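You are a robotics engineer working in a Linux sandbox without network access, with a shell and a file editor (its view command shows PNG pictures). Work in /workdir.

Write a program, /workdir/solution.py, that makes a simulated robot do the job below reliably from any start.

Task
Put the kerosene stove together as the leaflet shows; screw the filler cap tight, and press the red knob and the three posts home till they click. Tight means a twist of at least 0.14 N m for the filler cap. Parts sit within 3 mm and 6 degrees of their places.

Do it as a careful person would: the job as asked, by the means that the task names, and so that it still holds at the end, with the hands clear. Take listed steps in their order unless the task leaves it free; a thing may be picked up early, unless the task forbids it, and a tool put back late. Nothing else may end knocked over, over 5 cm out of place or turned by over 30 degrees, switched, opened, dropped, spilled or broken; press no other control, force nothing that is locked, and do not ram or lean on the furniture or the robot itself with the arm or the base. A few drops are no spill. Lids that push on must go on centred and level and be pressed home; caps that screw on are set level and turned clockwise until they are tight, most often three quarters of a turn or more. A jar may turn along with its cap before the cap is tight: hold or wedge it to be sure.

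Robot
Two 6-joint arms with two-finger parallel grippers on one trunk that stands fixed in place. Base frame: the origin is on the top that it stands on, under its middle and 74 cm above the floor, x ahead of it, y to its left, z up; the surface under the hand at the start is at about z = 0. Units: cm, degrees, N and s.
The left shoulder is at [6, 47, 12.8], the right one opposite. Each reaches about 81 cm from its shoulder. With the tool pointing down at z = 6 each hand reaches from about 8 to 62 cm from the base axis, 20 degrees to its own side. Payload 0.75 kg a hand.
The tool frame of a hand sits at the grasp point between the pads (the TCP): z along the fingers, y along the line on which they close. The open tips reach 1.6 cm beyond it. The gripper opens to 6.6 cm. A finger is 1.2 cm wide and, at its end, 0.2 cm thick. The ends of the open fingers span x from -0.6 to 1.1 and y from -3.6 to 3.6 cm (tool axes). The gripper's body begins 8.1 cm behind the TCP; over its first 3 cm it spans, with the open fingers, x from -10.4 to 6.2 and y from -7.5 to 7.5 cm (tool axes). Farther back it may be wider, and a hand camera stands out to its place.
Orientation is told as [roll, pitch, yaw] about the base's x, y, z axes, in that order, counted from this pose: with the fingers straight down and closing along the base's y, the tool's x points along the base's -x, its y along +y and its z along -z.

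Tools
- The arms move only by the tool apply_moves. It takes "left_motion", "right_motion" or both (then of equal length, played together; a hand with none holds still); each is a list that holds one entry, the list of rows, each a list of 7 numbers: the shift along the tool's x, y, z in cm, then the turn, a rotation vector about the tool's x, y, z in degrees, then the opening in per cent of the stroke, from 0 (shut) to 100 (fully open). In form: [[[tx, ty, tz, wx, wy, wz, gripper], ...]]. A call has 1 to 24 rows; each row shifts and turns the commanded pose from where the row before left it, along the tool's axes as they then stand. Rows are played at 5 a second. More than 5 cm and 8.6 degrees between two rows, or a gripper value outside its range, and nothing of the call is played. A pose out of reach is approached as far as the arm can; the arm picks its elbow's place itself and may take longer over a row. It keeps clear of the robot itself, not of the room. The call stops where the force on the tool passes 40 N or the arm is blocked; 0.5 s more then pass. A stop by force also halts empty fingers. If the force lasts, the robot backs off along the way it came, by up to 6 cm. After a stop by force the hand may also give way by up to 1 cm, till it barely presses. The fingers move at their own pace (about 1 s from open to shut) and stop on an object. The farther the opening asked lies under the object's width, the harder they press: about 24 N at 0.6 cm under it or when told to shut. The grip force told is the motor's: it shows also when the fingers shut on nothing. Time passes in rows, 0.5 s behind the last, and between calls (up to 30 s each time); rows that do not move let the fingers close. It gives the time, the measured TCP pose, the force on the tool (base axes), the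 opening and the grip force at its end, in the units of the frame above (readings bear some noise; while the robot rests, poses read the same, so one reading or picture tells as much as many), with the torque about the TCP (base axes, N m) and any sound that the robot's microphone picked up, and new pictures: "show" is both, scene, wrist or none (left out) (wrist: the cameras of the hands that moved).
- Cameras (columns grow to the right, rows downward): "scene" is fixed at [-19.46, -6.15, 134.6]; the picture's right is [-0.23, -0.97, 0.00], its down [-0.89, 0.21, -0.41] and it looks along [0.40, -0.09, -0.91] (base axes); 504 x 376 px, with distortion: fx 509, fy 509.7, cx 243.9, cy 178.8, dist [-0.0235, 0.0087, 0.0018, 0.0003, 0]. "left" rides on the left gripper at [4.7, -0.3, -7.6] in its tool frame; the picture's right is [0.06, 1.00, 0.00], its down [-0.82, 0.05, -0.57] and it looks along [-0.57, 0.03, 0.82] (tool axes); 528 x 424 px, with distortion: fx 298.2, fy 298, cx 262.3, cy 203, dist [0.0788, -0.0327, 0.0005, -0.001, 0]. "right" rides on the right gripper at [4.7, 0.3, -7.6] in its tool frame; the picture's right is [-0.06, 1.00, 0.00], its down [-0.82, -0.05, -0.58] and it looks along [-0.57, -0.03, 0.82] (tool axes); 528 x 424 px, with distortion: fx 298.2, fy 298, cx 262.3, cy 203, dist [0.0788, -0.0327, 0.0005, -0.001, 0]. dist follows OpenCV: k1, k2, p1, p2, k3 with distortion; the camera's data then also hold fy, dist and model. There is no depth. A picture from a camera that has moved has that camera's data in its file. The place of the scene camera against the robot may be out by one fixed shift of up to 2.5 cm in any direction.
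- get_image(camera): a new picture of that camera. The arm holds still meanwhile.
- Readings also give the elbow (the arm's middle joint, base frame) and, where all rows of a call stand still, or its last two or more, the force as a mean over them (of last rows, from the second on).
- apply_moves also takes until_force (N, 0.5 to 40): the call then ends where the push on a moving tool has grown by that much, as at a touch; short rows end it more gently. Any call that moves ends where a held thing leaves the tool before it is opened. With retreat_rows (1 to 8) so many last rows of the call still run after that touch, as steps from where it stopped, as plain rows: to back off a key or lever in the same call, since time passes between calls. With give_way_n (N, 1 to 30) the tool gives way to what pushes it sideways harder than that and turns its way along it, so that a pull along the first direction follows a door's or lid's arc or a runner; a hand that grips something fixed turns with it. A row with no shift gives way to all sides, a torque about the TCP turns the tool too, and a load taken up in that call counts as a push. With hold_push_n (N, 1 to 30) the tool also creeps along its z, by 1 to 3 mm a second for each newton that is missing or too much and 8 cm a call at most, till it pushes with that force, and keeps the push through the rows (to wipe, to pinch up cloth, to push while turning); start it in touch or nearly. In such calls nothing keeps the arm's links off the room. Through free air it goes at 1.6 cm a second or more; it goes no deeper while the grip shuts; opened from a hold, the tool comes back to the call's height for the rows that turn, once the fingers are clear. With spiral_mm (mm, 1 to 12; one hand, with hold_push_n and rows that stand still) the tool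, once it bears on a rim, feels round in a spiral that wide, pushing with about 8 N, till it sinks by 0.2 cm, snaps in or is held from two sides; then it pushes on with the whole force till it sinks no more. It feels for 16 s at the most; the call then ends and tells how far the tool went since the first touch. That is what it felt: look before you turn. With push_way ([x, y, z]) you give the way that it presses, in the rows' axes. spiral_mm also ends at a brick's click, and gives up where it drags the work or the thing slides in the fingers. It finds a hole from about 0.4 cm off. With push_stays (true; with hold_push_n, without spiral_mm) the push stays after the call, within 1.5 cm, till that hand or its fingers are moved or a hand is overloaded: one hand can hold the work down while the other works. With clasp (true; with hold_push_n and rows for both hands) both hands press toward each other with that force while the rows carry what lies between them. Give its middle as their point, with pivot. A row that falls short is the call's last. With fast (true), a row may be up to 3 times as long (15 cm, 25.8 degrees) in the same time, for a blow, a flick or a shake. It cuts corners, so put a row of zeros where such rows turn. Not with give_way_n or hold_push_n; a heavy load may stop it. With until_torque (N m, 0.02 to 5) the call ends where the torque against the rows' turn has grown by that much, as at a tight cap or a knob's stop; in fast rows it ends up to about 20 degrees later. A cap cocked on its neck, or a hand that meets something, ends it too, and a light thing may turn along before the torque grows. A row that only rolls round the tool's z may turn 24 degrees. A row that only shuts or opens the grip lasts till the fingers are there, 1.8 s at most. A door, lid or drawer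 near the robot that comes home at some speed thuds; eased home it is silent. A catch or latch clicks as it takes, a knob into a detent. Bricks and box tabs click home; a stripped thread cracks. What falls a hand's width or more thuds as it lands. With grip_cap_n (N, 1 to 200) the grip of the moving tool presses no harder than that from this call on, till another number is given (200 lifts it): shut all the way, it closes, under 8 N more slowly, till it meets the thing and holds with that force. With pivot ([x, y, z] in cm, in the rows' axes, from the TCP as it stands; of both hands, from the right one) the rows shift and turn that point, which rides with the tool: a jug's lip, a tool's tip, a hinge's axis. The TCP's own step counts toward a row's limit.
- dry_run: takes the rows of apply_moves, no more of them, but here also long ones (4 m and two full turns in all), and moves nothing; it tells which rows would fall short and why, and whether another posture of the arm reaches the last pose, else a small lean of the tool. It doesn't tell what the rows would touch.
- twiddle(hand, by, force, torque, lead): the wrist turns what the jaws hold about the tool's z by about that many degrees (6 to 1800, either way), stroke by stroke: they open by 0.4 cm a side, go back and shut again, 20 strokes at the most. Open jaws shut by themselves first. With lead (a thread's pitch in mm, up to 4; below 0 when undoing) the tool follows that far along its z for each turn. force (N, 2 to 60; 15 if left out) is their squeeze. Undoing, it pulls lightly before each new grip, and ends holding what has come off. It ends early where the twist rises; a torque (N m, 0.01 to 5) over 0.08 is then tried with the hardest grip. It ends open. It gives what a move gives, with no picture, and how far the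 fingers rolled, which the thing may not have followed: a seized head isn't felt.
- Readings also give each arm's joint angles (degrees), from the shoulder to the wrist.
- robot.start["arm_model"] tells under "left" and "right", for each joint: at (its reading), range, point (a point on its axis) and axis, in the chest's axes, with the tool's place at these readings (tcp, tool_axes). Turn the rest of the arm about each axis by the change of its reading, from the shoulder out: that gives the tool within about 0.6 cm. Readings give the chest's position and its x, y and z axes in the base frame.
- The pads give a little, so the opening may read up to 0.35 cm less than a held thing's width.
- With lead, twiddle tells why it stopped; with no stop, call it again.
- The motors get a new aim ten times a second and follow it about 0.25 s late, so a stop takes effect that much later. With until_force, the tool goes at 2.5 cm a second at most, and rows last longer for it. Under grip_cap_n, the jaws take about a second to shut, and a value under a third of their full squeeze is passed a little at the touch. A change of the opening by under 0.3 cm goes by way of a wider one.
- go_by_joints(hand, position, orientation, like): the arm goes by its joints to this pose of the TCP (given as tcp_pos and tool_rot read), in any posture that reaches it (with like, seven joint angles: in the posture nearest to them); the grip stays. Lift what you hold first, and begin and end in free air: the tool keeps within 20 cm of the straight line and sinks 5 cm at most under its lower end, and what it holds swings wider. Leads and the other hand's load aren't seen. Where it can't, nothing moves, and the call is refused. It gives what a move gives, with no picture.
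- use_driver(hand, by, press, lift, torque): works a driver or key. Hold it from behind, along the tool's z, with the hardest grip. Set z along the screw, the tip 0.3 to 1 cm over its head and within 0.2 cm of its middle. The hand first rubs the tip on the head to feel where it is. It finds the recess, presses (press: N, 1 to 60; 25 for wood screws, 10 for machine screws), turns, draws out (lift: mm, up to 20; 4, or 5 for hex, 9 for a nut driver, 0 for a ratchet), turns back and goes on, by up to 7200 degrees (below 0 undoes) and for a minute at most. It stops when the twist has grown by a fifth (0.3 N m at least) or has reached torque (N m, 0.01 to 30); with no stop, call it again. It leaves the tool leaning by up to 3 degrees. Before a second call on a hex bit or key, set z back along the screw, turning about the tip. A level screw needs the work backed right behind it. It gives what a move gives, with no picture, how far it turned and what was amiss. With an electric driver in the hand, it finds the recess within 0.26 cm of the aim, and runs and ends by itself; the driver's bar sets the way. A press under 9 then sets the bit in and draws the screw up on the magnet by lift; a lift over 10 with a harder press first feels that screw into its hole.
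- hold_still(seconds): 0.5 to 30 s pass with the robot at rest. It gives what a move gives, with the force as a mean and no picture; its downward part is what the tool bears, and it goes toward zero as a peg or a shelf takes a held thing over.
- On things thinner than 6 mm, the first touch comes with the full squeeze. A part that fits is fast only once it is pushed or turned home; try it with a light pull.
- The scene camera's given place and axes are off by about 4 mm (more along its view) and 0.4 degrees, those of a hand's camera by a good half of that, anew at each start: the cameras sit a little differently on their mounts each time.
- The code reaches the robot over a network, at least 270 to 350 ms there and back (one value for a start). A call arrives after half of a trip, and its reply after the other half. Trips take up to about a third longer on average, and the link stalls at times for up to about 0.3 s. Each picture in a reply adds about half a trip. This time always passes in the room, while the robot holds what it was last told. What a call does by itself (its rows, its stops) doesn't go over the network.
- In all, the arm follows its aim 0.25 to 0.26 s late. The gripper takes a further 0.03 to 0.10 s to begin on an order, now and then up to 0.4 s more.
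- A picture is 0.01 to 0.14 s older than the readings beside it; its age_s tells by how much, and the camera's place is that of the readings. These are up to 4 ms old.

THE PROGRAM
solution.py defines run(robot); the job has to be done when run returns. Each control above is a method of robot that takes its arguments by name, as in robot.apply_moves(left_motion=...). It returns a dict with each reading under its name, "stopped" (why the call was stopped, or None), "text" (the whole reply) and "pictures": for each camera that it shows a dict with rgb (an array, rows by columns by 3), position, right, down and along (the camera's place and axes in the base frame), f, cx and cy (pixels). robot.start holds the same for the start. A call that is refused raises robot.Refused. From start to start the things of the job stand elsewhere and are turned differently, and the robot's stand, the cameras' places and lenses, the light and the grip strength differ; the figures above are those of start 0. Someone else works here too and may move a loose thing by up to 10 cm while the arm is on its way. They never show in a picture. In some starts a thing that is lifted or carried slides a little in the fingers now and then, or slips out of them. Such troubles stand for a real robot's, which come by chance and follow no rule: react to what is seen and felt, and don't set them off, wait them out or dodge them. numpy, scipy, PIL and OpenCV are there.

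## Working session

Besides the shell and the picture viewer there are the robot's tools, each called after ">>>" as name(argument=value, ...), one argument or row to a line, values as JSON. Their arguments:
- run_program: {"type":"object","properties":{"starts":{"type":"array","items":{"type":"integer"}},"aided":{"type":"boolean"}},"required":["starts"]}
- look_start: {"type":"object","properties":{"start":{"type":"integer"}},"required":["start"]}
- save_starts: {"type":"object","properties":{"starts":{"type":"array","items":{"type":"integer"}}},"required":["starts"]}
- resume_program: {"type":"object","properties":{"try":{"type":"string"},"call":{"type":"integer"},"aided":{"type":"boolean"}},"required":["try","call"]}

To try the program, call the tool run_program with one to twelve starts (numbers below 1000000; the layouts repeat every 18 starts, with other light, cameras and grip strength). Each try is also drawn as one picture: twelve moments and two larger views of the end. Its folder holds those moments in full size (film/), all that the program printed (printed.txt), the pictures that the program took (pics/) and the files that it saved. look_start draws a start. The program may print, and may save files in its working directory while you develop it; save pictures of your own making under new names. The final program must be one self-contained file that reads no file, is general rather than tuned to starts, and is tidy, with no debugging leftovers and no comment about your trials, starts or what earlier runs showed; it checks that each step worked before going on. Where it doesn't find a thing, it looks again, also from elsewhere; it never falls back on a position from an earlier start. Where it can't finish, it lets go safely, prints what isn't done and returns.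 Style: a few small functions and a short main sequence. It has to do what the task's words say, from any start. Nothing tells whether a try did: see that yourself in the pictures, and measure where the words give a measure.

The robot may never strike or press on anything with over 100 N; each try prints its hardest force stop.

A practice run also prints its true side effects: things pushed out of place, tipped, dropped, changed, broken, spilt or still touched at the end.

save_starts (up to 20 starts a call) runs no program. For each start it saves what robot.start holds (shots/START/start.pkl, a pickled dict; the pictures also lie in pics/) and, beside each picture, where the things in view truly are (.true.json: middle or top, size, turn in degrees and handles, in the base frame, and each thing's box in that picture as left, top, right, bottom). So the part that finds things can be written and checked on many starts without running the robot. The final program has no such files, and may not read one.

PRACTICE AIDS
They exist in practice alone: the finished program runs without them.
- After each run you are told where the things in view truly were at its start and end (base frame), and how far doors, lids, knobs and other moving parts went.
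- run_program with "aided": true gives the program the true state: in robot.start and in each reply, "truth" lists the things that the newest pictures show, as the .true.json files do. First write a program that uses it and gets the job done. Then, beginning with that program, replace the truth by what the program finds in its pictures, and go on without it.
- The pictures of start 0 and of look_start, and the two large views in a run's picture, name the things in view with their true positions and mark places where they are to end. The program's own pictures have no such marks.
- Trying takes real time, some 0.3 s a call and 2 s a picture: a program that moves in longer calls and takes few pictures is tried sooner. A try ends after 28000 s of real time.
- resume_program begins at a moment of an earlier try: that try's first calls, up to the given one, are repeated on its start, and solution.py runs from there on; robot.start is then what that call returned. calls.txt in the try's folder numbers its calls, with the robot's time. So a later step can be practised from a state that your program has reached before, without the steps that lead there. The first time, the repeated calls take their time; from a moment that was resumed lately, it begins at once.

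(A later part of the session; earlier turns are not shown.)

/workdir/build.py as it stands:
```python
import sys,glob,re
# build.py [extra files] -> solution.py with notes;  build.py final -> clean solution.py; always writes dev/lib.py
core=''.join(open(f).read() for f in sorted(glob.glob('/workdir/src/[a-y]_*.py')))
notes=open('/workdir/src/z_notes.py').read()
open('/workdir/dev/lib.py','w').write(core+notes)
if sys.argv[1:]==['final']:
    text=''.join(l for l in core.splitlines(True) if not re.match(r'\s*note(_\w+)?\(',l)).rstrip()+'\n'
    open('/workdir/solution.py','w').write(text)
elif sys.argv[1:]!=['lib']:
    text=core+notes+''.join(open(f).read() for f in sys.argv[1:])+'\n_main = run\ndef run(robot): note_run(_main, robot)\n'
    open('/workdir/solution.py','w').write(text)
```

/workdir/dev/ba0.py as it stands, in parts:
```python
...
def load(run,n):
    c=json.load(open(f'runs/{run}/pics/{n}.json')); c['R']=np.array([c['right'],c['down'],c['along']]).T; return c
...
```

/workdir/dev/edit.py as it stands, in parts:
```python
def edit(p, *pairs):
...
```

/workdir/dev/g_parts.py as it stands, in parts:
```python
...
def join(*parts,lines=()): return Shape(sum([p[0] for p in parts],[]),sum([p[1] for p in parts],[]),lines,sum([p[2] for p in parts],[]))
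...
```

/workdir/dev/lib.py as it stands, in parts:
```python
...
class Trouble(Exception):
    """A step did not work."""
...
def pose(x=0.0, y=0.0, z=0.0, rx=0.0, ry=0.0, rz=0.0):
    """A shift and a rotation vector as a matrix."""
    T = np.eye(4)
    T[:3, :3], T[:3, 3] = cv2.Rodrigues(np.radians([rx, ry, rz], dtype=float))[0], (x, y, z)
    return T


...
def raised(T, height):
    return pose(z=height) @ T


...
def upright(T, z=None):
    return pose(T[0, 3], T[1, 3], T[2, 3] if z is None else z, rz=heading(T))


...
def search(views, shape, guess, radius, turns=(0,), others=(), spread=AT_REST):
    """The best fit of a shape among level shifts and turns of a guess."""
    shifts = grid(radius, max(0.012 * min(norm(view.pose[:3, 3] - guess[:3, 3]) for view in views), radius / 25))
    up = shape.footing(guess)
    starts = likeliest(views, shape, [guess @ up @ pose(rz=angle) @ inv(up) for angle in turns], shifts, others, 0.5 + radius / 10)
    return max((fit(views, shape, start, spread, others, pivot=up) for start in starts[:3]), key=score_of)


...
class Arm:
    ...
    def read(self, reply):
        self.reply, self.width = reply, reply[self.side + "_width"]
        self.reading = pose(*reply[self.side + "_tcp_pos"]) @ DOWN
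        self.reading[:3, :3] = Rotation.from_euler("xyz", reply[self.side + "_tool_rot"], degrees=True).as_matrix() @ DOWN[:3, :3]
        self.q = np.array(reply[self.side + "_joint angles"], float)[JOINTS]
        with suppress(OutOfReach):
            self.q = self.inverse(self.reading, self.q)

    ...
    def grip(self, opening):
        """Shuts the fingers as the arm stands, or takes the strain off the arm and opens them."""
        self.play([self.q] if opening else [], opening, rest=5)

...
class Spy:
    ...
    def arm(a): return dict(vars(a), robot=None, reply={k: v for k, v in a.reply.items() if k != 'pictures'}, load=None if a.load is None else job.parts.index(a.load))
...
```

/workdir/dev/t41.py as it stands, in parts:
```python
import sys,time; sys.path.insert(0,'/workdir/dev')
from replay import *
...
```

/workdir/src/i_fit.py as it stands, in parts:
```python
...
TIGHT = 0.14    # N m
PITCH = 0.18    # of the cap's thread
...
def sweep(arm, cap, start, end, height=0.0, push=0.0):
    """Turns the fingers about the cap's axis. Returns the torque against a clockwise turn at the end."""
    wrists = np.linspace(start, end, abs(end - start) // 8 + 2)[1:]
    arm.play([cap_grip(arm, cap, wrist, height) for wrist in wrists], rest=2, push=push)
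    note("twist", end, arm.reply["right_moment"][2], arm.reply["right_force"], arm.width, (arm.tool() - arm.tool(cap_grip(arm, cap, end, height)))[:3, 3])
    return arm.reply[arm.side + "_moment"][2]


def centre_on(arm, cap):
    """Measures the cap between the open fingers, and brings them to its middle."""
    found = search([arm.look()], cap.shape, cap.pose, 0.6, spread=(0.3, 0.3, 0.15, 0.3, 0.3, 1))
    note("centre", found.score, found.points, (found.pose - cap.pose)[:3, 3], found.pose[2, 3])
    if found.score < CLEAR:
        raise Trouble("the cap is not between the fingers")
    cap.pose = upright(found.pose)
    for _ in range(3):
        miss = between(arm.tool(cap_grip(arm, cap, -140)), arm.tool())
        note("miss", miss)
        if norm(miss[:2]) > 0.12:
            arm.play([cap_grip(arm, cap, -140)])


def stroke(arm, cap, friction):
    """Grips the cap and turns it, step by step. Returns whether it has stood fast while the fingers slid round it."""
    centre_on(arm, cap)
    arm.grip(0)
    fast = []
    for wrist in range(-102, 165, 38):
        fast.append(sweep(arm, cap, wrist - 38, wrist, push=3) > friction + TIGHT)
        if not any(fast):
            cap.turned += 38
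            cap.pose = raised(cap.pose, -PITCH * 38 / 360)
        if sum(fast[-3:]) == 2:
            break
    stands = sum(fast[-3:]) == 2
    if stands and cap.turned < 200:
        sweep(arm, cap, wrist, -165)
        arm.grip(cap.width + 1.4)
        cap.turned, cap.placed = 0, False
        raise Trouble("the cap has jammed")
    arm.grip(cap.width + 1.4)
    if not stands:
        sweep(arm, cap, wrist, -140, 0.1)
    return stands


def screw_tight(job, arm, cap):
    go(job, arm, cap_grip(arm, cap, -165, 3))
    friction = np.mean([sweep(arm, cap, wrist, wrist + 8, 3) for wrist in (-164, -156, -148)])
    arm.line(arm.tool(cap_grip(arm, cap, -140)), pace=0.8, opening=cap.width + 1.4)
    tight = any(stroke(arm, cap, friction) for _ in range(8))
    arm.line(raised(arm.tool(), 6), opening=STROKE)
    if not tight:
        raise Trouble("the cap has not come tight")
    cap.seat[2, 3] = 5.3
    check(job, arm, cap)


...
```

```bash
cd /workdir && for s in 106 107; do echo == $s; grep -E "twist|centre|TROUBLE|stopped" runs/030_start$s/log.txt | sed -n '22,70p' | cut -c1-170; done
```

```text
== 106
[134 287] twist 164 0.04 [1.1, 2.9, -0.2] 2.69 [-0.12  0.03 -0.27]
[137 299] twist -140 -0.04 [0.5, 2.3, -1.0] 4.2 [ 0.05 -0.1  -0.37]
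[138 300] centre 0.58 64 [-0.05 -0.02 -0.03] 5.39
[143 309] twist -102 0.08 [-2.8, -5.1, -0.2] 2.69 [-0.01 -0.18 -0.29]
[144 311] twist -64 0.05 [-4.3, -7.1, 1.8] 2.69 [-0.11 -0.27 -0.27]
[145 313] twist -26 0.07 [-5.7, -8.6, 1.8] 2.69 [-0.28 -0.28 -0.26]
[146 316] twist 12 0.08 [-1.2, -1.2, 1.7] 2.69 [-0.4  -0.14 -0.28]
[147 318] twist 50 0.07 [-1.2, 0.7, 4.1] 2.69 [-0.4   0.03 -0.27]
[148 320] twist 88 0.04 [1.3, 3.4, 1.8] 2.69 [-0.32  0.17 -0.3 ]
[149 322] twist 126 0.04 [1.9, 3.3, 0.7] 2.69 [-0.2   0.25 -0.29]
[150 325] twist 164 0.06 [2.8, 5.7, 0.5] 2.69 [-0.05  0.19 -0.29]
[153 337] twist -140 -0.04 [1.9, 4.0, -0.6] 4.17 [ 0.05 -0.02 -0.35]
[154 338] centre 0.57 64 [-0.03  0.01 -0.02] 5.22
[156 343] twist -102 0.05 [-3.0, -6.0, -0.2] 2.66 [-0.05 -0.13 -0.26]
[157 345] twist -64 0.06 [-4.0, -6.2, 1.4] 2.66 [-0.15 -0.13 -0.28]
[158 347] twist -26 0.05 [-5.3, -6.1, 0.8] 2.66 [-0.21 -0.15 -0.25]
[159 349] twist 12 0.25 [0.1, 1.9, 3.1] 2.66 [-0.25 -0.06 -0.27]
[160 352] twist 50 0.15 [1.5, 3.5, 0.7] 2.62 [ 0.    0.03 -0.28]
[161 354] twist 88 0.11 [5.1, 0.9, 2.1] 2.42 [ 0.81 -0.56 -0.28]
[162 356]   >> apply_moves stopped in row 7 (right hand): the held thing left the tool; the commanded pose is now the measured one
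[162 356] TROUBLE the arm was stopped
[171 378] twist -156 0.02 [-1.8, -3.1, -0.7] 6.61 [ 0.04 -0.01 -0.12]
[172 379] twist -148 0.03 [-1.3, -1.9, -0.9] 6.61 [ 0.02 -0.03 -0.06]
[173 381] twist -140 0.02 [-1.6, -3.6, 0.0] 6.61 [0.05 0.01 0.09]
[175 384] centre 0.27 63 [ 0.44  0.12 -0.  ] 5.78
[175 384] TROUBLE the cap is not between the fingers
[182 397] twist -156 0.07 [-0.5, -2.8, -1.0] 6.61 [0.16 0.02 0.06]
[183 399] twist -148 0.05 [-0.1, -1.2, -0.5] 6.61 [0.16 0.07 0.1 ]
[184 401] twist -140 0.01 [-1.1, -1.9, -0.9] 6.61 [0.15 0.07 0.1 ]
[186 404] centre 0.3 63 [ 0.11 -0.01 -0.01] 5.6
[188 408] twist -102 0.21 [-2.2, -6.0, 2.4] 2.69 [-0.01 -0.14 -0.08]
[189 411] twist -64 0.11 [-3.0, -8.2, 4.7] 2.59 [ 0.32 -0.63 -0.12]
[190 413] twist -26 0.09 [-5.4, -9.3, 3.9] 1.78 [ 0.08 -0.53 -0.12]
[191 415]   >> apply_moves stopped in row 4 (right hand): the held thing left the tool; the commanded pose is now the measured one
[191 415] TROUBLE the arm was stopped
[200 433] twist -156 0.03 [-0.3, -0.7, -0.5] 6.58 [ 0.07 -0.   -0.  ]
[201 434] twist -148 0.04 [-0.9, -4.3, -1.4] 6.58 [0.09 0.02 0.07]
[202 436] twist -140 0.02 [0.6, -1.0, -0.5] 6.58 [0.11 0.06 0.01]
[204 439] centre 0.28 62 [ 0.35  0.21 -0.  ] 5.57
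[204 439] TROUBLE the cap is not between the fingers
[211 452] twist -156 0.04 [-2.4, -3.0, -1.3] 6.58 [0.01 0.03 0.07]
[212 454] twist -148 0.07 [-2.6, -2.7, -0.4] 6.58 [0.08 0.02 0.14]
[213 456] twist -140 0.0 [-1.3, -1.8, 0.8] 6.58 [0.11 0.01 0.02]
[215 459] centre 0.34 64 [ 0.09  0.01 -0.  ] 5.59
[217 464] twist -102 0.21 [-2.1, -4.3, -0.3] 2.69 [ 0.3  -0.25 -0.21]
[218 466] twist -64 0.22 [-3.6, -10.6, 2.7] 2.2 [ 0.6  -0.82 -0.21]
[491 1024] TROUBLE the narrow sleeve has left the fingers
[492 1025]   >> apply_moves stopped in row 1 (left hand): the held thing left the tool; the commanded pose is now the measured one
[644 1332] TROUBLE the post has caught on a rim
== 107
[143 304] twist 164 0.04 [1.7, 3.7, 1.0] 2.7 [-0.06  0.1  -0.13]
[146 316] twist -140 -0.04 [1.7, 3.1, -0.4] 4.2 [ 0.07 -0.03 -0.17]
[147 317] centre 0.53 63 [ 0.02  0.02 -0.01] 5.51
[149 322] twist -102 0.05 [-2.7, -5.6, 2.2] 2.69 [-0.01 -0.12 -0.07]
[150 324] twist -64 0.05 [-3.6, -5.9, 2.8] 2.69 [-0.06 -0.16 -0.07]
[151 327] twist -26 0.07 [-3.5, -5.7, 1.8] 2.68 [-0.15 -0.17 -0.07]
[152 329] twist 12 0.05 [-0.8, -0.2, 4.1] 2.69 [-0.2  -0.1  -0.08]
[153 331] twist 50 0.04 [-0.6, 0.5, 4.3] 2.69 [-0.22 -0.07 -0.07]
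[154 334] twist 88 0.05 [0.7, 1.6, 3.8] 2.69 [-0.18  0.   -0.09]
[155 336] twist 126 0.03 [0.4, 2.8, 2.9] 2.69 [-0.15  0.04 -0.09]
[156 338] twist 164 0.03 [1.1, 2.2, 3.0] 2.69 [-0.08  0.06 -0.12]
[159 350] twist -140 -0.02 [3.0, 4.3, -0.6] 4.19 [ 0.13  0.04 -0.33]
[160 352] centre 0.5 63 [ 0.02 -0.   -0.01] 5.35
[162 357] twist -102 0.06 [-2.6, -4.7, 0.9] 2.63 [ 0.04 -0.12 -0.21]
[163 359] twist -64 0.04 [-4.8, -5.8, -0.8] 2.63 [-0.06 -0.21 -0.23]
[164 361] twist -26 0.05 [-6.0, -7.6, 2.1] 2.63 [-0.17 -0.23 -0.25]
[165 364] twist 12 0.06 [-0.5, 0.0, 5.3] 2.63 [-0.26 -0.18 -0.24]
[166 366] twist 50 0.31 [0.7, 1.2, -0.2] 2.65 [-0.25 -0.03 -0.23]
[167 368] twist 88 0.14 [3.1, 0.6, 2.6] 2.66 [ 0.38 -0.29 -0.27]
[168 371] twist 126 -0.05 [0.7, -4.3, 3.1] 2.08 [ 0.53 -0.78 -0.26]
[169 372]   >> apply_moves stopped in row 4 (right hand): the held thing left the tool; the commanded pose is now the measured one
[169 372] TROUBLE the arm was stopped
[178 394] twist -156 0.06 [0.7, 0.0, 0.3] 6.6 [0.2  0.07 0.23]
[179 396] twist -148 0.0 [-1.0, -1.5, -0.5] 6.6 [0.13 0.06 0.22]
[180 398] twist -140 0.06 [-1.1, -2.9, -1.2] 6.6 [ 0.14 -0.01  0.28]
[182 401] centre 0.34 63 [ 0.22 -0.03 -0.01] 5.59
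[185 407] twist -102 0.24 [-1.3, -7.1, 1.1] 2.66 [ 0.03 -0.13 -0.08]
[186 410] twist -64 0.21 [-2.5, -8.0, 0.8] 2.48 [ 0.48 -0.79 -0.04]
[570 1209] TROUBLE the post has caught on a rim
```

```bash
cd /workdir && cat src/a_geometry.py src/b_shapes.py src/c_pictures.py
```

```text
"""Puts the kerosene stove together as its leaflet shows.

Parts are found and measured by fitting their edges in the pictures. The arm first calibrates itself on the tank.
Lengths are in cm and angles in degrees; a pose is a 4 x 4 matrix in the base frame.
"""
from contextlib import suppress
from copy import copy
from dataclasses import dataclass, field
from functools import cached_property, reduce
from itertools import accumulate, product

import cv2
import numpy as np
from numpy.linalg import inv, norm
from scipy.optimize import least_squares
from scipy.spatial.transform import Rotation


class Trouble(Exception):
    """A step did not work."""


class OutOfReach(Trouble):
    """The arm cannot take a pose."""


# ---------------------------------------------------------------- poses

DOWN = np.diag([-1.0, 1.0, -1.0, 1.0])


def pose(x=0.0, y=0.0, z=0.0, rx=0.0, ry=0.0, rz=0.0):
    """A shift and a rotation vector as a matrix."""
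    T = np.eye(4)
    T[:3, :3], T[:3, 3] = cv2.Rodrigues(np.radians([rx, ry, rz], dtype=float))[0], (x, y, z)
    return T


def between(A, B):
    """The shift and the rotation vector that lead from A to B, in A's axes."""
    D = inv(A) @ B
    return np.r_[D[:3, 3], Rotation.from_matrix(D[:3, :3]).as_rotvec(degrees=True)]


def apply(T, points):
    return np.asarray(points) @ T[:3, :3].T + T[:3, 3]


def raised(T, height):
    return pose(z=height) @ T


def heading(T):
    return np.degrees(np.arctan2(T[1, 0], T[0, 0]))


def tilt(T):
    return np.degrees(np.arccos(np.clip(T[2, 2], -1, 1)))


def stands(T):
    return tilt(T) < 45


def lies(T):
    return 45 <= tilt(T) < 135


def upright(T, z=None):
    return pose(T[0, 3], T[1, 3], T[2, 3] if z is None else z, rz=heading(T))


def polar(radius, angle):
    return radius * np.cos(np.radians(angle)), radius * np.sin(np.radians(angle))


def within(points, low, high):
    return ((points > low) & (points < high))[..., :2].all(-1)


def grid(radius, pitch):
    line = np.arange(-round(radius / pitch), round(radius / pitch) + 1) * pitch
    return np.array([(x, y, 0) for x in line for y in line])


# ---------------------------------------------------------------- shapes

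@dataclass
class Shape:
    """The edges of a thing, and the surfaces that can hide them, in its own upright frame."""
    rings: list = field(default_factory=list)   # x, y, z, radius
    walls: list = field(default_factory=list)   # x, y, bottom, radius, height
    discs: list = field(default_factory=list)   # x, y, z, inner radius, outer radius
    lines: list = field(default_factory=list)   # two end points

    def __add__(self, other):
        return Shape(*(a + b for a, b in zip(vars(self).values(), vars(other).values())))

    def at(self, T):
        def moved(items):
            return [(*apply(T, item[:3]), *item[3:]) for item in items]
        return Shape(moved(self.rings), moved(self.walls), moved(self.discs), [apply(T, ends) for ends in self.lines])

    def edges(self, eye, pitch):
        """Points on the edges and outlines, with the direction of each."""
        points, ways, lines = [], [], list(self.lines)
        for x, y, z, r in self.rings:
            a = np.linspace(0, 2 * np.pi, int(np.clip(2 * np.pi * r / pitch, 14, 110)), endpoint=False)
            points.append(np.c_[x + r * np.cos(a), y + r * np.sin(a), z + 0 * a])
            ways.append(np.c_[-np.sin(a), np.cos(a), 0 * a])
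        for x, y, z, r, height in self.walls:
            toward = np.arctan2(eye[1] - y, eye[0] - x)
            aside = np.arccos(r / max(np.hypot(eye[0] - x, eye[1] - y), r))
            for a in (toward - aside, toward + aside):
                lines.append([(x + r * np.cos(a), y + r * np.sin(a), top) for top in (z, z + height)])
        for a, b in np.array(lines, float):
            n = int(np.clip(norm(b - a) / pitch, 2, 40))
            points.append(a + np.outer((np.arange(n) + 0.5) / n, b - a))
            ways.append(np.tile((b - a) / norm(b - a), (n, 1)))
        return np.vstack(points), np.vstack(ways)

    def hides(self, points, eye):
        ray = eye - points
        length, flat = norm(ray, axis=1), (ray[:, :2] ** 2).sum(1) + 1e-9
        hidden = np.zeros(len(points), bool)
        for x, y, z, r, height in self.walls:
            offset = points[:, :2] - (x, y)
            along = (offset * ray[:, :2]).sum(1)
            square = along ** 2 - flat * ((offset ** 2).sum(1) - (r - 0.02) ** 2)
            for side in (-1, 1):
                t = (side * np.sqrt(np.maximum(square, 0)) - along) / flat
                level = points[:, 2] + t * ray[:, 2] - z
                hidden |= (square > 0) & (t * length > 0.08) & (t < 1) & (level > -0.01) & (level < height)
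        for x, y, z, inner, outer in self.discs:
            t = (z - points[:, 2]) / (ray[:, 2] + 1e-9)
            r = norm(points[:, :2] + t[:, None] * ray[:, :2] - (x, y), axis=1)
            hidden |= (t * length > 0.05) & (t < 1) & (r > inner) & (r < outer)
        return hidden

    def size(self):
        """The radius and the height of an upright cylinder round it."""
        return max(np.hypot(x, y) + r for x, y, _, r in self.rings), max(ring[2] for ring in self.rings)

    def end_for_end(self):
        return pose(z=self.size()[1], rx=180)

    def on_side(self, angle):
        radius, top = self.size()
        return pose(z=radius, rz=angle) @ pose(x=-top / 2, ry=90)

    def footing(self, T):
        """The frame on the ground under the shape, in the shape's frame, where it stands, lies or is upside down."""
        return inv(self.on_side(0)) if lies(T) else np.eye(4) if stands(T) else self.end_for_end()

    def surface(self):
        """Points over the outside, to keep clear of."""
        points = [np.linspace(a, b, 8) for a, b in self.lines]
        for x, y, z, r, height in self.walls:
            angles = np.linspace(0, 360, int(4 + 4 * r), endpoint=False)
            for level in np.arange(z + height, z - 0.01, -2.0):
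                points.append(np.c_[np.transpose(polar(r, angles)) + (x, y), level + 0 * angles])
        return np.vstack(points)


def rod(r, bottom, top):
    return Shape([(0, 0, bottom, r), (0, 0, top, r)], [(0, 0, bottom, r, top - bottom)],
                 [(0, 0, z, 0, r - 0.03) for z in (bottom, top)])


def pipe(r, bore, bottom, top):
    return Shape([(0, 0, bottom, r), (0, 0, top, r), (0, 0, top, bore)], [(0, 0, bottom, r, top - bottom)],
                 [(0, 0, top, bore + 0.03, r - 0.03)])


def sleeve(r, bore, top):
    return pipe(r, bore, 0, top) + Shape([(0, 0, 0, bore)], [(0, 0, 0, bore, top)])


def socket(r, top):
    return pipe(r, 0.63, 5, top - 0.01) + Shape(discs=[(0, 0, top - 0.2, 0, r)])


def copies(shape, places):
    return sum((shape.at(place) for place in places), Shape())


def around(radius, angles, z=0.0):
    return [pose(*polar(radius, angle), z, rz=angle) for angle in angles]


WICK_ANGLES, POST_ANGLES, NECK_ANGLE, SPINDLE_ANGLE = range(30, 360, 60), (60, 180, 300), 120, 240
TANK = (Shape([(0, 0, 4.95, 9.62), (0, 0, 0.5, 9.85)], [(0, 0, 0, 9.62, 4.95)], [(0, 0, 4.9, 0, 9.6)])
        + rod(1.41, 5, 8.53)
        + copies(socket(0.95, 6.8), around(3.4, WICK_ANGLES))
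        + copies(socket(0.98, 6.2), around(8.1, POST_ANGLES))
        + copies(rod(1.24, 5, 5.15) + rod(0.99, 5.15, 6.25), around(7.9, [NECK_ANGLE]))
        + copies(rod(0.8, 5, 5.38) + rod(0.28, 5.38, 6.36), around(7.9, [SPINDLE_ANGLE])))
KNOB = rod(1.29, 0.03, 1.97) + Shape([(0, 0, 0.03, 0.35)])
CAP = rod(1.385, 0.05, 1.8) + Shape([(0, 0, 0.05, 1.13)])
TUBE = rod(0.59, 0, 4.3) + rod(0.5, 4.3, 4.87) + Shape([(0, 0, 5.08, 0.3)])
POST = rod(0.6, 0.1, 12.2) + rod(0.375, 12.2, 13.15) + Shape([(0, 0, 13.35, 0.17)])
HELD_POST = POST + Shape(5 * POST.rings[:1])    # the foot counts for more: nothing else shows how the post has swung
PLATE = (pipe(6.45, 6.15, 0, 0.7) + rod(1.89, 0.25, 2.0)
         + Shape([(0, 0, 0.6, 4.7), (0, 0, 0.6, 5.0)], discs=[(0, 0, 0.25, 0, 6.45)])
         + copies(Shape([(0, 0, 0.25, 0.73)]), around(3.4, WICK_ANGLES)))
SPREADER = Shape([(0, 0, 0.88, 2.8), (0, 0, 1.0, 2.68), (0, 0, 1.0, 0.79), (0, 0, 2.4, 0.66)],
                 [(0, 0, 1.0, 0.79, 1.2), (0, 0, 0.6, 2.78, 0.25)], [(0, 0, 1.0, 0, 2.65), (0, 0, 2.4, 0, 0.63)])
FIN = Shape(lines=[[(4.2, y, 2.35), (9.3, y, 2.35)] for y in (-0.19, 0.19)])
RING = (sleeve(9.5, 6.52, 0.3) + copies(FIN, around(0, (0, 120, 240)))
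        + copies(Shape([(0, 0, 0.3, 0.46)]), around(8.1, POST_ANGLES)))
TUBE_HOLES = [pose(x, y, 0.5) for x, y in ((-4.5, -7.5), (-4.5, -2.5), (0, -2.5), (-4.5, 2.5), (0, 2.5), (-4.5, 7.5))]
POST_HOLES = [pose(5, y, 0.5) for y in (-6, 0, 6)]
CORNERS = [(-6.5, -9.5, 2.15), (7, -9.5, 2.15), (7, 9.5, 2.15), (-6.5, 9.5, 2.15)]
RACK = (Shape(lines=[[CORNERS[i - 1], CORNERS[i]] for i in range(4)])
        + copies(Shape([(0, 0, 1.65, 0.71)], discs=[(0, 0, 1.64, 0, 3)]), TUBE_HOLES + POST_HOLES))
ARM_BASE = rod(10.3, 0, 0.8) + rod(7, 0, 8) + rod(5.5, 8, 16)


def finger_edges(width):
    corners = [(1.4, 2.61, -2.25), (0.89, 0, 1.58), (-0.16, 0, 1.58), (-1.95, 0.5, -3.25)]
    return Shape(lines=[[(x, side * (y + width / 2), z) for x, y, z in corners[i:i + 2]]
                        for side in (-1, 1) for i in range(3)])


def finger_gap(points, width):
    """About how far points in the tool frame are from the fingers."""
    x, y, back = points[..., 0], abs(points[..., 1]) - width / 2, 1.58 - points[..., 2]
    near = np.interp(back, (0, 3.8, 5.6, 6.5), (0.9, 1.4, 2.2, 2.95))
    return np.max([-back, back - 10, x - near, np.maximum(-0.16 - 0.37 * back, -3) - x,
                   0.1 * back - y, 0.83 * (y - np.minimum(0.1 + 0.68 * back, 4.2))], axis=0)


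def body_gap(points, width):
    """About how far points in the tool frame are from the gripper's body and camera."""
    boxes = (((1.35, 0, -12), (4.85, max(5.5, 4.2 + width / 2), 3.9)), ((-7, 0, -11), (3.4, 3.5, 2.9)),
             ((4.7, 0, -9), (1.7, 2.2, 1.8)))
    return np.min([(abs(points - middle) - half).max(-1) for middle, half in boxes], axis=0)


# ---------------------------------------------------------------- pictures

AT_REST = (0.5, 0.5, 0.06, 0.15, 0.15, 3.0)     # how far the pose of a thing on the table may differ from a guess


class View:
    """A picture, with the camera's pose and with the pixels that the fingers leave free."""

    def __init__(self, picture):
        self.rgb = picture["rgb"]
        self.focal, self.centre = np.array([picture["f"], picture["fy"]]), np.array([picture["cx"], picture["cy"]])
        self.distortion = np.array(picture["dist"], float)
        self.pose = pose(*picture["position"])
        self.pose[:3, :3] = Rotation.from_matrix(np.transpose([picture[k] for k in ("right", "down", "along")])).as_matrix()
        soft = cv2.GaussianBlur(np.log(self.rgb.astype(np.float32) + 25), (0, 0), 0.9)
        self.slopes = [cv2.Sobel(soft, -1, dx, 1 - dx, scale=1 / 8) for dx in (1, 0)]
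        self.free = np.ones(self.rgb.shape[:2], bool)

    def rays(self, pixels):
        lens = np.array([[self.focal[0], 0, self.centre[0]], [0, self.focal[1], self.centre[1]], [0, 0, 1]])
        flat = cv2.undistortPoints(np.reshape(pixels, (-1, 1, 2)).astype(float), lens, self.distortion)[:, 0]
        return np.c_[flat, np.ones(len(flat))] @ self.pose[:3, :3].T

    def mask(self, hides):
        """Leaves out the pixels whose rays, from the camera on, a function calls hidden."""
        height, breadth = self.free.shape
        hidden = hides(self.pose[:3, 3], self.rays(np.mgrid[1.5:breadth:4, 1.5:height:4].T))
        hidden = cv2.dilate(hidden.reshape(height // 4, -1).astype(np.uint8), np.ones((3, 3), np.uint8))
        self.free &= cv2.resize(hidden, (breadth, height), interpolation=cv2.INTER_NEAREST) == 0

    def mask_fingers(self, tool, width):
        def hides(eye, rays):
            eye, rays = apply(inv(tool), eye), rays @ tool[:3, :3]
            return np.any([finger_gap(eye + rays * (z - eye[2]) / rays[:, 2:], width) < 0.05 for z in np.arange(1.57, -6.8, -0.3)], 0)
        self.mask(hides)

    def mask_shape(self, shape, T):
        self.mask(lambda eye, rays: shape.hides(apply(inv(T), eye + 40 * rays), apply(inv(T), eye)))

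    def unmasked(self):
        view = copy(self)
        view.free = np.ones_like(self.free)
        return view

    def pixels(self, points):
        local = apply(inv(self.pose), points)
        x, y = (np.clip(local[..., i] / np.maximum(local[..., 2], 0.5), -1.3, 1.3) for i in (0, 1))
        k1, k2, p1, p2, k3 = self.distortion
        r2 = x * x + y * y
        k = 1 + r2 * (k1 + r2 * (k2 + r2 * k3))
        bent = [x * k + 2 * p1 * x * y + p2 * (r2 + 2 * x * x), y * k + p1 * (r2 + 2 * y * y) + 2 * p2 * x * y]
        return np.stack(bent, -1) * self.focal + self.centre

    def lookup(self, pixels):
        """Row and column of each pixel, and whether the picture shows it."""
        height, breadth = self.free.shape
        u, v = (np.clip(np.rint(pixels[..., i]).astype(int), 2, n - 3) for i, n in enumerate((breadth, height)))
        return v, u, (u > 2) & (v > 2) & (u < breadth - 3) & (v < height - 3) & self.free[v, u]

    def outline(self, shape, T, others=(), pitch=0.25):
        """The edge points of a shape that nothing hides, and the normal of each in the picture."""
        points, ways = shape.edges(apply(inv(T), self.pose[:3, 3]), pitch)
        points, ways = apply(T, points), ways @ T[:3, :3].T
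        for cover, place in ((shape, T), *others):
            shown = ~cover.hides(apply(inv(place), points), apply(inv(place), self.pose[:3, 3]))
            points, ways = points[shown], ways[shown]
        along = self.pixels(points + 0.01 * ways) - self.pixels(points)
        return points, along[:, ::-1] * (1, -1) / (norm(along, axis=1, keepdims=True) + 1e-9)

    def nearest_edges(self, pixels, normals, reach):
        """How far along each normal the nearest clear edge lies, and how clear it is."""
        steps = np.arange(-np.ceil(2.5 * reach) - 1, np.ceil(2.5 * reach) + 1.1, 0.5)
        spots = (pixels[:, None] + steps[:, None] * normals[:, None]).astype(np.float32)
        slopes = [cv2.remap(slope, spots, None, cv2.INTER_LINEAR) for slope in self.slopes]
        strength = edge_strength(*slopes, normals[:, :1, None], normals[:, 1:, None])
        before, here, after = strength[:, :-2], strength[:, 1:-1], strength[:, 2:]
        clear = (here > before) * (here >= after) * here / (here + 0.04)
        best = np.arange(len(pixels)), np.argmax(clear * np.exp(-0.5 * (steps[1:-1] / reach) ** 2), axis=1)
        fine = 0.25 * (before - after)[best] / np.minimum((before - 2 * here + after)[best], -1e-9)
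        return steps[best[1] + 1] + np.clip(fine, -0.25, 0.25), clear[best]

    @cached_property
    def edge_maps(self):
        """For twelve directions: how much stronger the edges near each pixel are along it than across it."""
        maps = [edge_strength(*self.slopes, *np.float32(polar(1, a))) for a in range(0, 180, 15)]
        wide = np.array([cv2.GaussianBlur(cv2.dilate(m / (m + 0.04), np.ones((5, 5))), (0, 0), 1.2) for m in maps])
        return wide - np.roll(wide, 6, axis=0)

    @cached_property
    def tints(self):
        """How far the hue of each pixel stands out from its surroundings, from 0 to 1."""
        ratio = cv2.GaussianBlur(np.log(self.rgb + 10.0), (0, 0), 1) - np.log(cv2.medianBlur(self.rgb, 31) + 10.0)
        return ratio.var(-1) / (ratio.var(-1) + 0.002)

    def votes(self, shape, T, shifts, others=(), pitch=0.5):
        """For each shift of a shape: the edge strength under its outline, and the share of it that is in sight."""
        points, normals = self.outline(shape, T, others, pitch)
        direction = np.rint(np.arctan2(normals[:, 1], normals[:, 0]) * 12 / np.pi).astype(int) % 12
        v, u, shown = self.lookup(self.pixels(points + shifts[:, None]))
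        return np.array([(self.edge_maps[direction, v, u] * shown).sum(1), shown.sum(1)]) / (len(points) + 1)

    def share(self, points):
        return self.lookup(self.pixels(points))[2].mean()


def edge_strength(dx, dy, nx, ny):
    return np.sqrt(np.maximum(((dx * nx + dy * ny) ** 2 - 2 * (dx * ny - dy * nx) ** 2).sum(-1), 0))


@dataclass
class Fit:
    pose: np.ndarray
    score: float            # the share of the visible outline that lies on clear edges
    points: int
    weight: np.ndarray      # the inverse covariance of the pose


def score_of(found):
    return found.score


def evidence(found, chance=0.15):
    """How many more points lie on edges than would by chance. A fit gains nothing by sliding out of sight."""
    return (found.score - chance) * found.points


def fit(views, shape, guess, spread, others=(), start=None, pivot=np.eye(4), reaches=(4, 3, 2, 1.5, 1, 1)):
    """Slides a shape onto the edges in the views. Spread says how far it may shift and turn in the pivot's frame."""
    T, prior = guess if start is None else start, np.diag(1 / np.square(spread))
    for reach in reaches:
        slopes, offsets, clear = np.zeros((0, 6)), np.zeros(0), np.zeros(0)
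        frame = T @ pivot
        for view in views:
            points, normals = view.outline(shape, T, others)
            shown = view.lookup(view.pixels(points))[2]
            if shown.any():
                points, normals, pixels = points[shown], normals[shown], view.pixels(points[shown])
                nudged = [view.pixels(apply(frame @ pose(*e) @ inv(frame), points)) for e in 0.01 * np.eye(6)]
                slopes = np.r_[slopes, 100 * ((nudged - pixels) * normals).sum(-1).T]
                offsets, clear = np.c_[np.array([offsets, clear]), view.nearest_edges(pixels, normals, reach)]
        step = np.zeros(6)
        for _ in range(3):
            trust = clear / (1 + ((offsets - slopes @ step) / (0.6 * reach)) ** 2) ** 2 / 4
            weight = slopes.T @ (slopes * trust[:, None])
            step = np.linalg.solve(weight + prior, slopes.T @ (trust * offsets) - prior @ between(guess @ pivot, frame))
        T = frame @ pose(*step) @ inv(pivot)
    return Fit(T, (clear * np.exp(-0.5 * offsets ** 2)).sum() / (len(clear) + 3), len(clear), weight)


def refit(views, shape, guess, spread, others=(), **options):
    """The best fit from starts all round a guess: a single one may settle on the wrong side of a rim."""
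    return max((fit(views, shape, guess, spread, others, pose(*shift) @ guess, **options) for shift in grid(0.3, 0.3)), key=score_of)


def support(views, shape, T, shifts, others=(), pitch=0.5):
    """How well the views bear out each shift of a shape. What only one of them shows counts for less."""
    strength, share = sum((view.votes(shape, T, shifts, others, pitch) for view in views), np.zeros((2, len(shifts))))
    return strength / (share + min(0.25 * len(views), 1) + 1e-9)


def likeliest(views, shape, poses, shifts, others, pitch):
    """Each pose with its best shift, those first that the views bear out best."""
    scores = np.array([support(views, shape, T, shifts, others, pitch) for T in poses])
    return [pose(*shifts[np.argmax(scores[i])]) @ poses[i] for i in np.argsort(-scores.max(1))]


def search(views, shape, guess, radius, turns=(0,), others=(), spread=AT_REST):
    """The best fit of a shape among level shifts and turns of a guess."""
    shifts = grid(radius, max(0.012 * min(norm(view.pose[:3, 3] - guess[:3, 3]) for view in views), radius / 25))
    up = shape.footing(guess)
    starts = likeliest(views, shape, [guess @ up @ pose(rz=angle) @ inv(up) for angle in turns], shifts, others, 0.5 + radius / 10)
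    return max((fit(views, shape, start, spread, others, pivot=up) for start in starts[:3]), key=score_of)
```

```bash
cd /workdir && cat > dev/caps.py <<'E'
import sys,glob,re
for d in sorted(sum((glob.glob('/workdir/runs/'+p) for p in sys.argv[1:]),[])):
    try: L=open(d+'/log.txt').read().split('\n')
    except: continue
    seq=[]
    for l in L:
        m=re.search(r'twist (-?\d+) (\S+) \[(.*?)\] (\S+) \[(.*?)\]',l)
        if m:
            w=float(m[4]); 
            if w<3.2:
                xy=[float(x) for x in m[5].split()]
                seq.append((int(m[1]),float(m[2]),w,xy))
        elif 'TROUBLE' in l and seq and len(seq)<60 and ('cap' in l or 'stopped' in l): seq.append(None)
    first=next((i for i,s in enumerate(seq) if s and s[1]>0.15),None)
    if first is None: print(d[-12:],'none'); continue
    out=[]
    for i in range(max(first-1,0),len(seq)):
        s=seq[i]
        if s is None: out.append('T'); continue
        p=seq[i-1]
        sh=((s[3][0]-p[3][0])**2+(s[3][1]-p[3][1])**2)**.5 if p and p[0]<s[0] else 0
        out.append(f"{s[0]}:{s[1]:.2f}/{s[2]:.2f}/{sh:.1f}")
    print(d[-8:],first*38,' '.join(out))
E
python3 dev/caps.py '030*' '017*' '015*'
```

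```text
_start57 1064 12:0.06/2.67/0.2 50:0.32/2.66/0.2 88:0.39/2.67/0.2
_start59 1026 -26:0.07/2.69/0.2 12:0.19/2.67/0.2 50:0.21/2.70/0.2 88:0.18/2.69/0.1 126:0.39/2.64/0.1
_start60 1026 -26:0.08/2.67/0.1 12:0.19/2.67/0.1 50:0.11/2.69/0.3 88:0.21/2.69/0.1
_start63 1064 -26:0.06/2.66/0.1 12:0.19/2.66/0.1 50:0.23/2.69/0.2 T
_start64 1064 -26:0.07/2.70/0.0 12:0.20/2.70/0.0 50:0.21/2.67/0.1
_start68 1064 12:0.05/2.67/0.1 50:0.39/2.67/0.2 88:0.15/2.43/0.9 T -102:0.26/2.67/0.0 -64:0.32/2.70/0.4
/015_start72 none
_start73 1026 -26:0.08/2.65/0.1 12:0.24/2.65/0.1 50:0.19/2.69/0.1 88:0.34/2.65/0.3
start100 1026 -26:0.09/2.64/0.1 12:0.24/2.64/0.1 50:0.15/2.64/0.0 88:0.51/2.64/0.1
017_start101 none
start102 1064 12:0.15/2.69/0.0 50:0.42/2.69/0.1 88:0.35/2.69/0.1
start103 1064 12:0.08/2.64/0.1 50:0.35/2.66/0.2 88:0.22/2.69/0.2
_start92 1064 12:0.12/2.67/0.1 50:0.39/2.65/0.2 88:0.23/2.67/0.4
_start93 1026 -26:0.08/2.64/0.0 12:0.17/2.64/0.1 50:0.21/2.70/0.2 88:0.13/2.68/0.1 126:0.24/2.64/0.1
_start94 1026 -26:0.08/2.68/0.1 12:0.18/2.68/0.1 50:0.17/2.68/0.2 88:0.15/2.67/0.1 126:0.28/2.62/0.3 164:0.12/2.48/0.4 -102:0.17/2.71/0.0 -64:0.14/2.70/0.2 -26:0.29/2.64/0.1 12:0.22/2.68/0.1
_start95 1064 12:0.08/2.67/0.1 50:0.35/2.67/0.2 88:0.33/2.71/0.1
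/017_start96 none
_start97 1026 -26:0.08/2.62/0.0 12:0.26/2.62/0.0 50:0.11/2.64/0.2 88:0.34/2.62/0.2
_start98 1064 12:0.15/2.70/0.0 50:0.22/2.68/0.1 88:0.34/2.56/0.8
_start99 1026 -26:0.07/2.65/0.0 12:0.16/2.65/0.1 50:0.20/2.70/0.1 88:0.04/2.65/0.1 126:0.33/2.65/0.3
start104 1026 -26:0.06/2.64/0.2 12:0.19/2.64/0.2 50:0.25/2.70/0.4
start105 1026 -26:0.06/2.62/0.0 12:0.19/2.62/0.0 50:0.19/2.66/0.3
start106 1026 -26:0.05/2.66/0.1 12:0.25/2.66/0.1 50:0.15/2.62/0.3 88:0.11/2.42/1.0 T T -102:0.21/2.69/0.0 -64:0.11/2.59/0.6 -26:0.09/1.78/0.3 T T -102:0.21/2.69/0.0 -64:0.22/2.20/0.6
start107 1064 12:0.06/2.63/0.1 50:0.31/2.65/0.2 88:0.14/2.66/0.7 126:-0.05/2.08/0.5 T -102:0.24/2.66/0.0 -64:0.21/2.48/0.8
start108 1064 12:0.15/2.64/0.0 50:0.23/2.69/0.1 88:0.15/2.69/0.1 126:0.26/2.64/0.1
start109 1026 -26:0.08/2.65/0.0 12:0.20/2.67/0.1 50:0.18/2.69/0.0
start110 1026 -26:0.12/2.63/0.0 12:0.20/2.63/0.0 50:0.22/2.69/0.0 88:0.14/2.63/0.1 126:0.36/2.63/0.1
start111 1064 12:0.13/2.64/0.0 50:0.24/2.69/0.1 88:0.15/2.67/0.0 126:0.38/2.54/0.7
start112 1064 12:0.11/2.69/0.1 50:0.17/2.70/0.2 88:0.18/2.69/0.1 126:0.14/2.65/0.1 164:0.38/2.65/0.1
start113 1026 -26:0.06/2.62/0.1 12:0.20/2.62/0.1 50:0.22/2.67/0.3
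start114 1064 12:0.13/2.71/0.0 50:0.40/2.68/0.2 88:0.31/2.71/0.1
start115 1026 -26:0.05/2.63/0.0 12:0.21/2.63/0.0 50:0.17/2.66/0.0 88:0.31/2.63/0.0
```

```bash
cd /workdir && ls runs/030_start106; cat runs/030_start106/printed.txt | head
```

```text
calls.txt
cp
film
film.png
log.pkl
log.txt
ov
pics
printed.txt
solution.py
```

```bash
cd /workdir && python3 - <<'E'
import pickle
s=pickle.load(open('shots/0/start.pkl','rb')) if __import__('os').path.exists('shots/0/start.pkl') else None
print(s['arm_model']['right']['range'] if s else None)
E
cat > /tmp/e1.py <<'E'
import sys; sys.path.insert(0,'/workdir/dev')
from edit import edit
edit('i_fit.py',
(("def stroke(arm, cap, friction):","def screw_tight"),'''def stroke(arm, cap, friction):
    """Grips the cap and turns it. Once the twist has risen, it goes on in short steps. Returns whether the twist stayed high."""
    centre_on(arm, cap)
    arm.grip(0)
    wrist, twists = -140, []
    while wrist < 160 and len(twists) < 5:
        step = 10 if twists else 38
        twist, wrist = sweep(arm, cap, wrist, wrist + step, push=3) - friction, wrist + step
        if twists or twist > TIGHT:
            twists.append(twist)
        else:
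            cap.turned, cap.pose = cap.turned + step, raised(cap.pose, -PITCH * step / 360)
    fast = len(twists) == 5 and max(twists[1:]) > TIGHT
    if fast and cap.turned < 200:
        sweep(arm, cap, wrist, -165)
        arm.grip(cap.width + 1.4)
        cap.turned, cap.placed = 0, False
        raise Trouble("the cap has jammed")
    arm.grip(cap.width + 1.4)
    if not fast:
        sweep(arm, cap, wrist, -140, 0.1)
    return fast


'''),
("    cap.pose = upright(found.pose)\n","    cap.pose, cap.seat[2, 3] = upright(found.pose), found.pose[2, 3]\n"))
E
python3 /tmp/e1.py && grep -n -A32 "^def stroke" src/i_fit.py && cat dev/edit.py
```

```text
[[-175.0, 175.0], [-104.0, 70.0], [0.0, 0.0], [2.0, 178.0], [-175.0, 175.0], [-105.0, 126.0], [-175.0, 175.0]]
192:def stroke(arm, cap, friction):
193-    """Grips the cap and turns it. Once the twist has risen, it goes on in short steps. Returns whether the twist stayed high."""
194-    centre_on(arm, cap)
195-    arm.grip(0)
196-    wrist, twists = -140, []
197-    while wrist < 160 and len(twists) < 5:
198-        step = 10 if twists else 38
199-        twist, wrist = sweep(arm, cap, wrist, wrist + step, push=3) - friction, wrist + step
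200-        if twists or twist > TIGHT:
201-            twists.append(twist)
202-        else:
203-            cap.turned, cap.pose = cap.turned + step, raised(cap.pose, -PITCH * step / 360)
204-    fast = len(twists) == 5 and max(twists[1:]) > TIGHT
205-    if fast and cap.turned < 200:
206-        sweep(arm, cap, wrist, -165)
207-        arm.grip(cap.width + 1.4)
208-        cap.turned, cap.placed = 0, False
209-        raise Trouble("the cap has jammed")
210-    arm.grip(cap.width + 1.4)
211-    if not fast:
212-        sweep(arm, cap, wrist, -140, 0.1)
213-    return fast
214-
215-
216-def screw_tight(job, arm, cap):
217-    go(job, arm, cap_grip(arm, cap, -165, 3))
218-    friction = np.mean([sweep(arm, cap, wrist, wrist + 8, 3) for wrist in (-164, -156, -148)])
219-    arm.line(arm.tool(cap_grip(arm, cap, -140)), pace=0.8, opening=cap.width + 1.4)
220-    tight = any(stroke(arm, cap, friction) for _ in range(8))
221-    arm.line(raised(arm.tool(), 6), opening=STROKE)
222-    if not tight:
223-        raise Trouble("the cap has not come tight")
224-    cap.seat[2, 3] = 5.3
def edit(p, *pairs):
    p='/workdir/src/'+p; s=open(p).read()
    for a,b in pairs:
        if isinstance(a,tuple):
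            i=s.index(a[0]); j=s.index(a[1],i) if a[1] else len(s); s=s[:i]+b+s[j:]
        else:
            assert s.count(a)==1,(p,a,s.count(a)); s=s.replace(a,b)
    open(p,'w').write(s)
```

```bash
cd /workdir && python3 build.py && python3 -c "import ast;ast.parse(open('solution.py').read())" && rm -rf src_036 && cp -r src src_036
```

```text
(no output)
```

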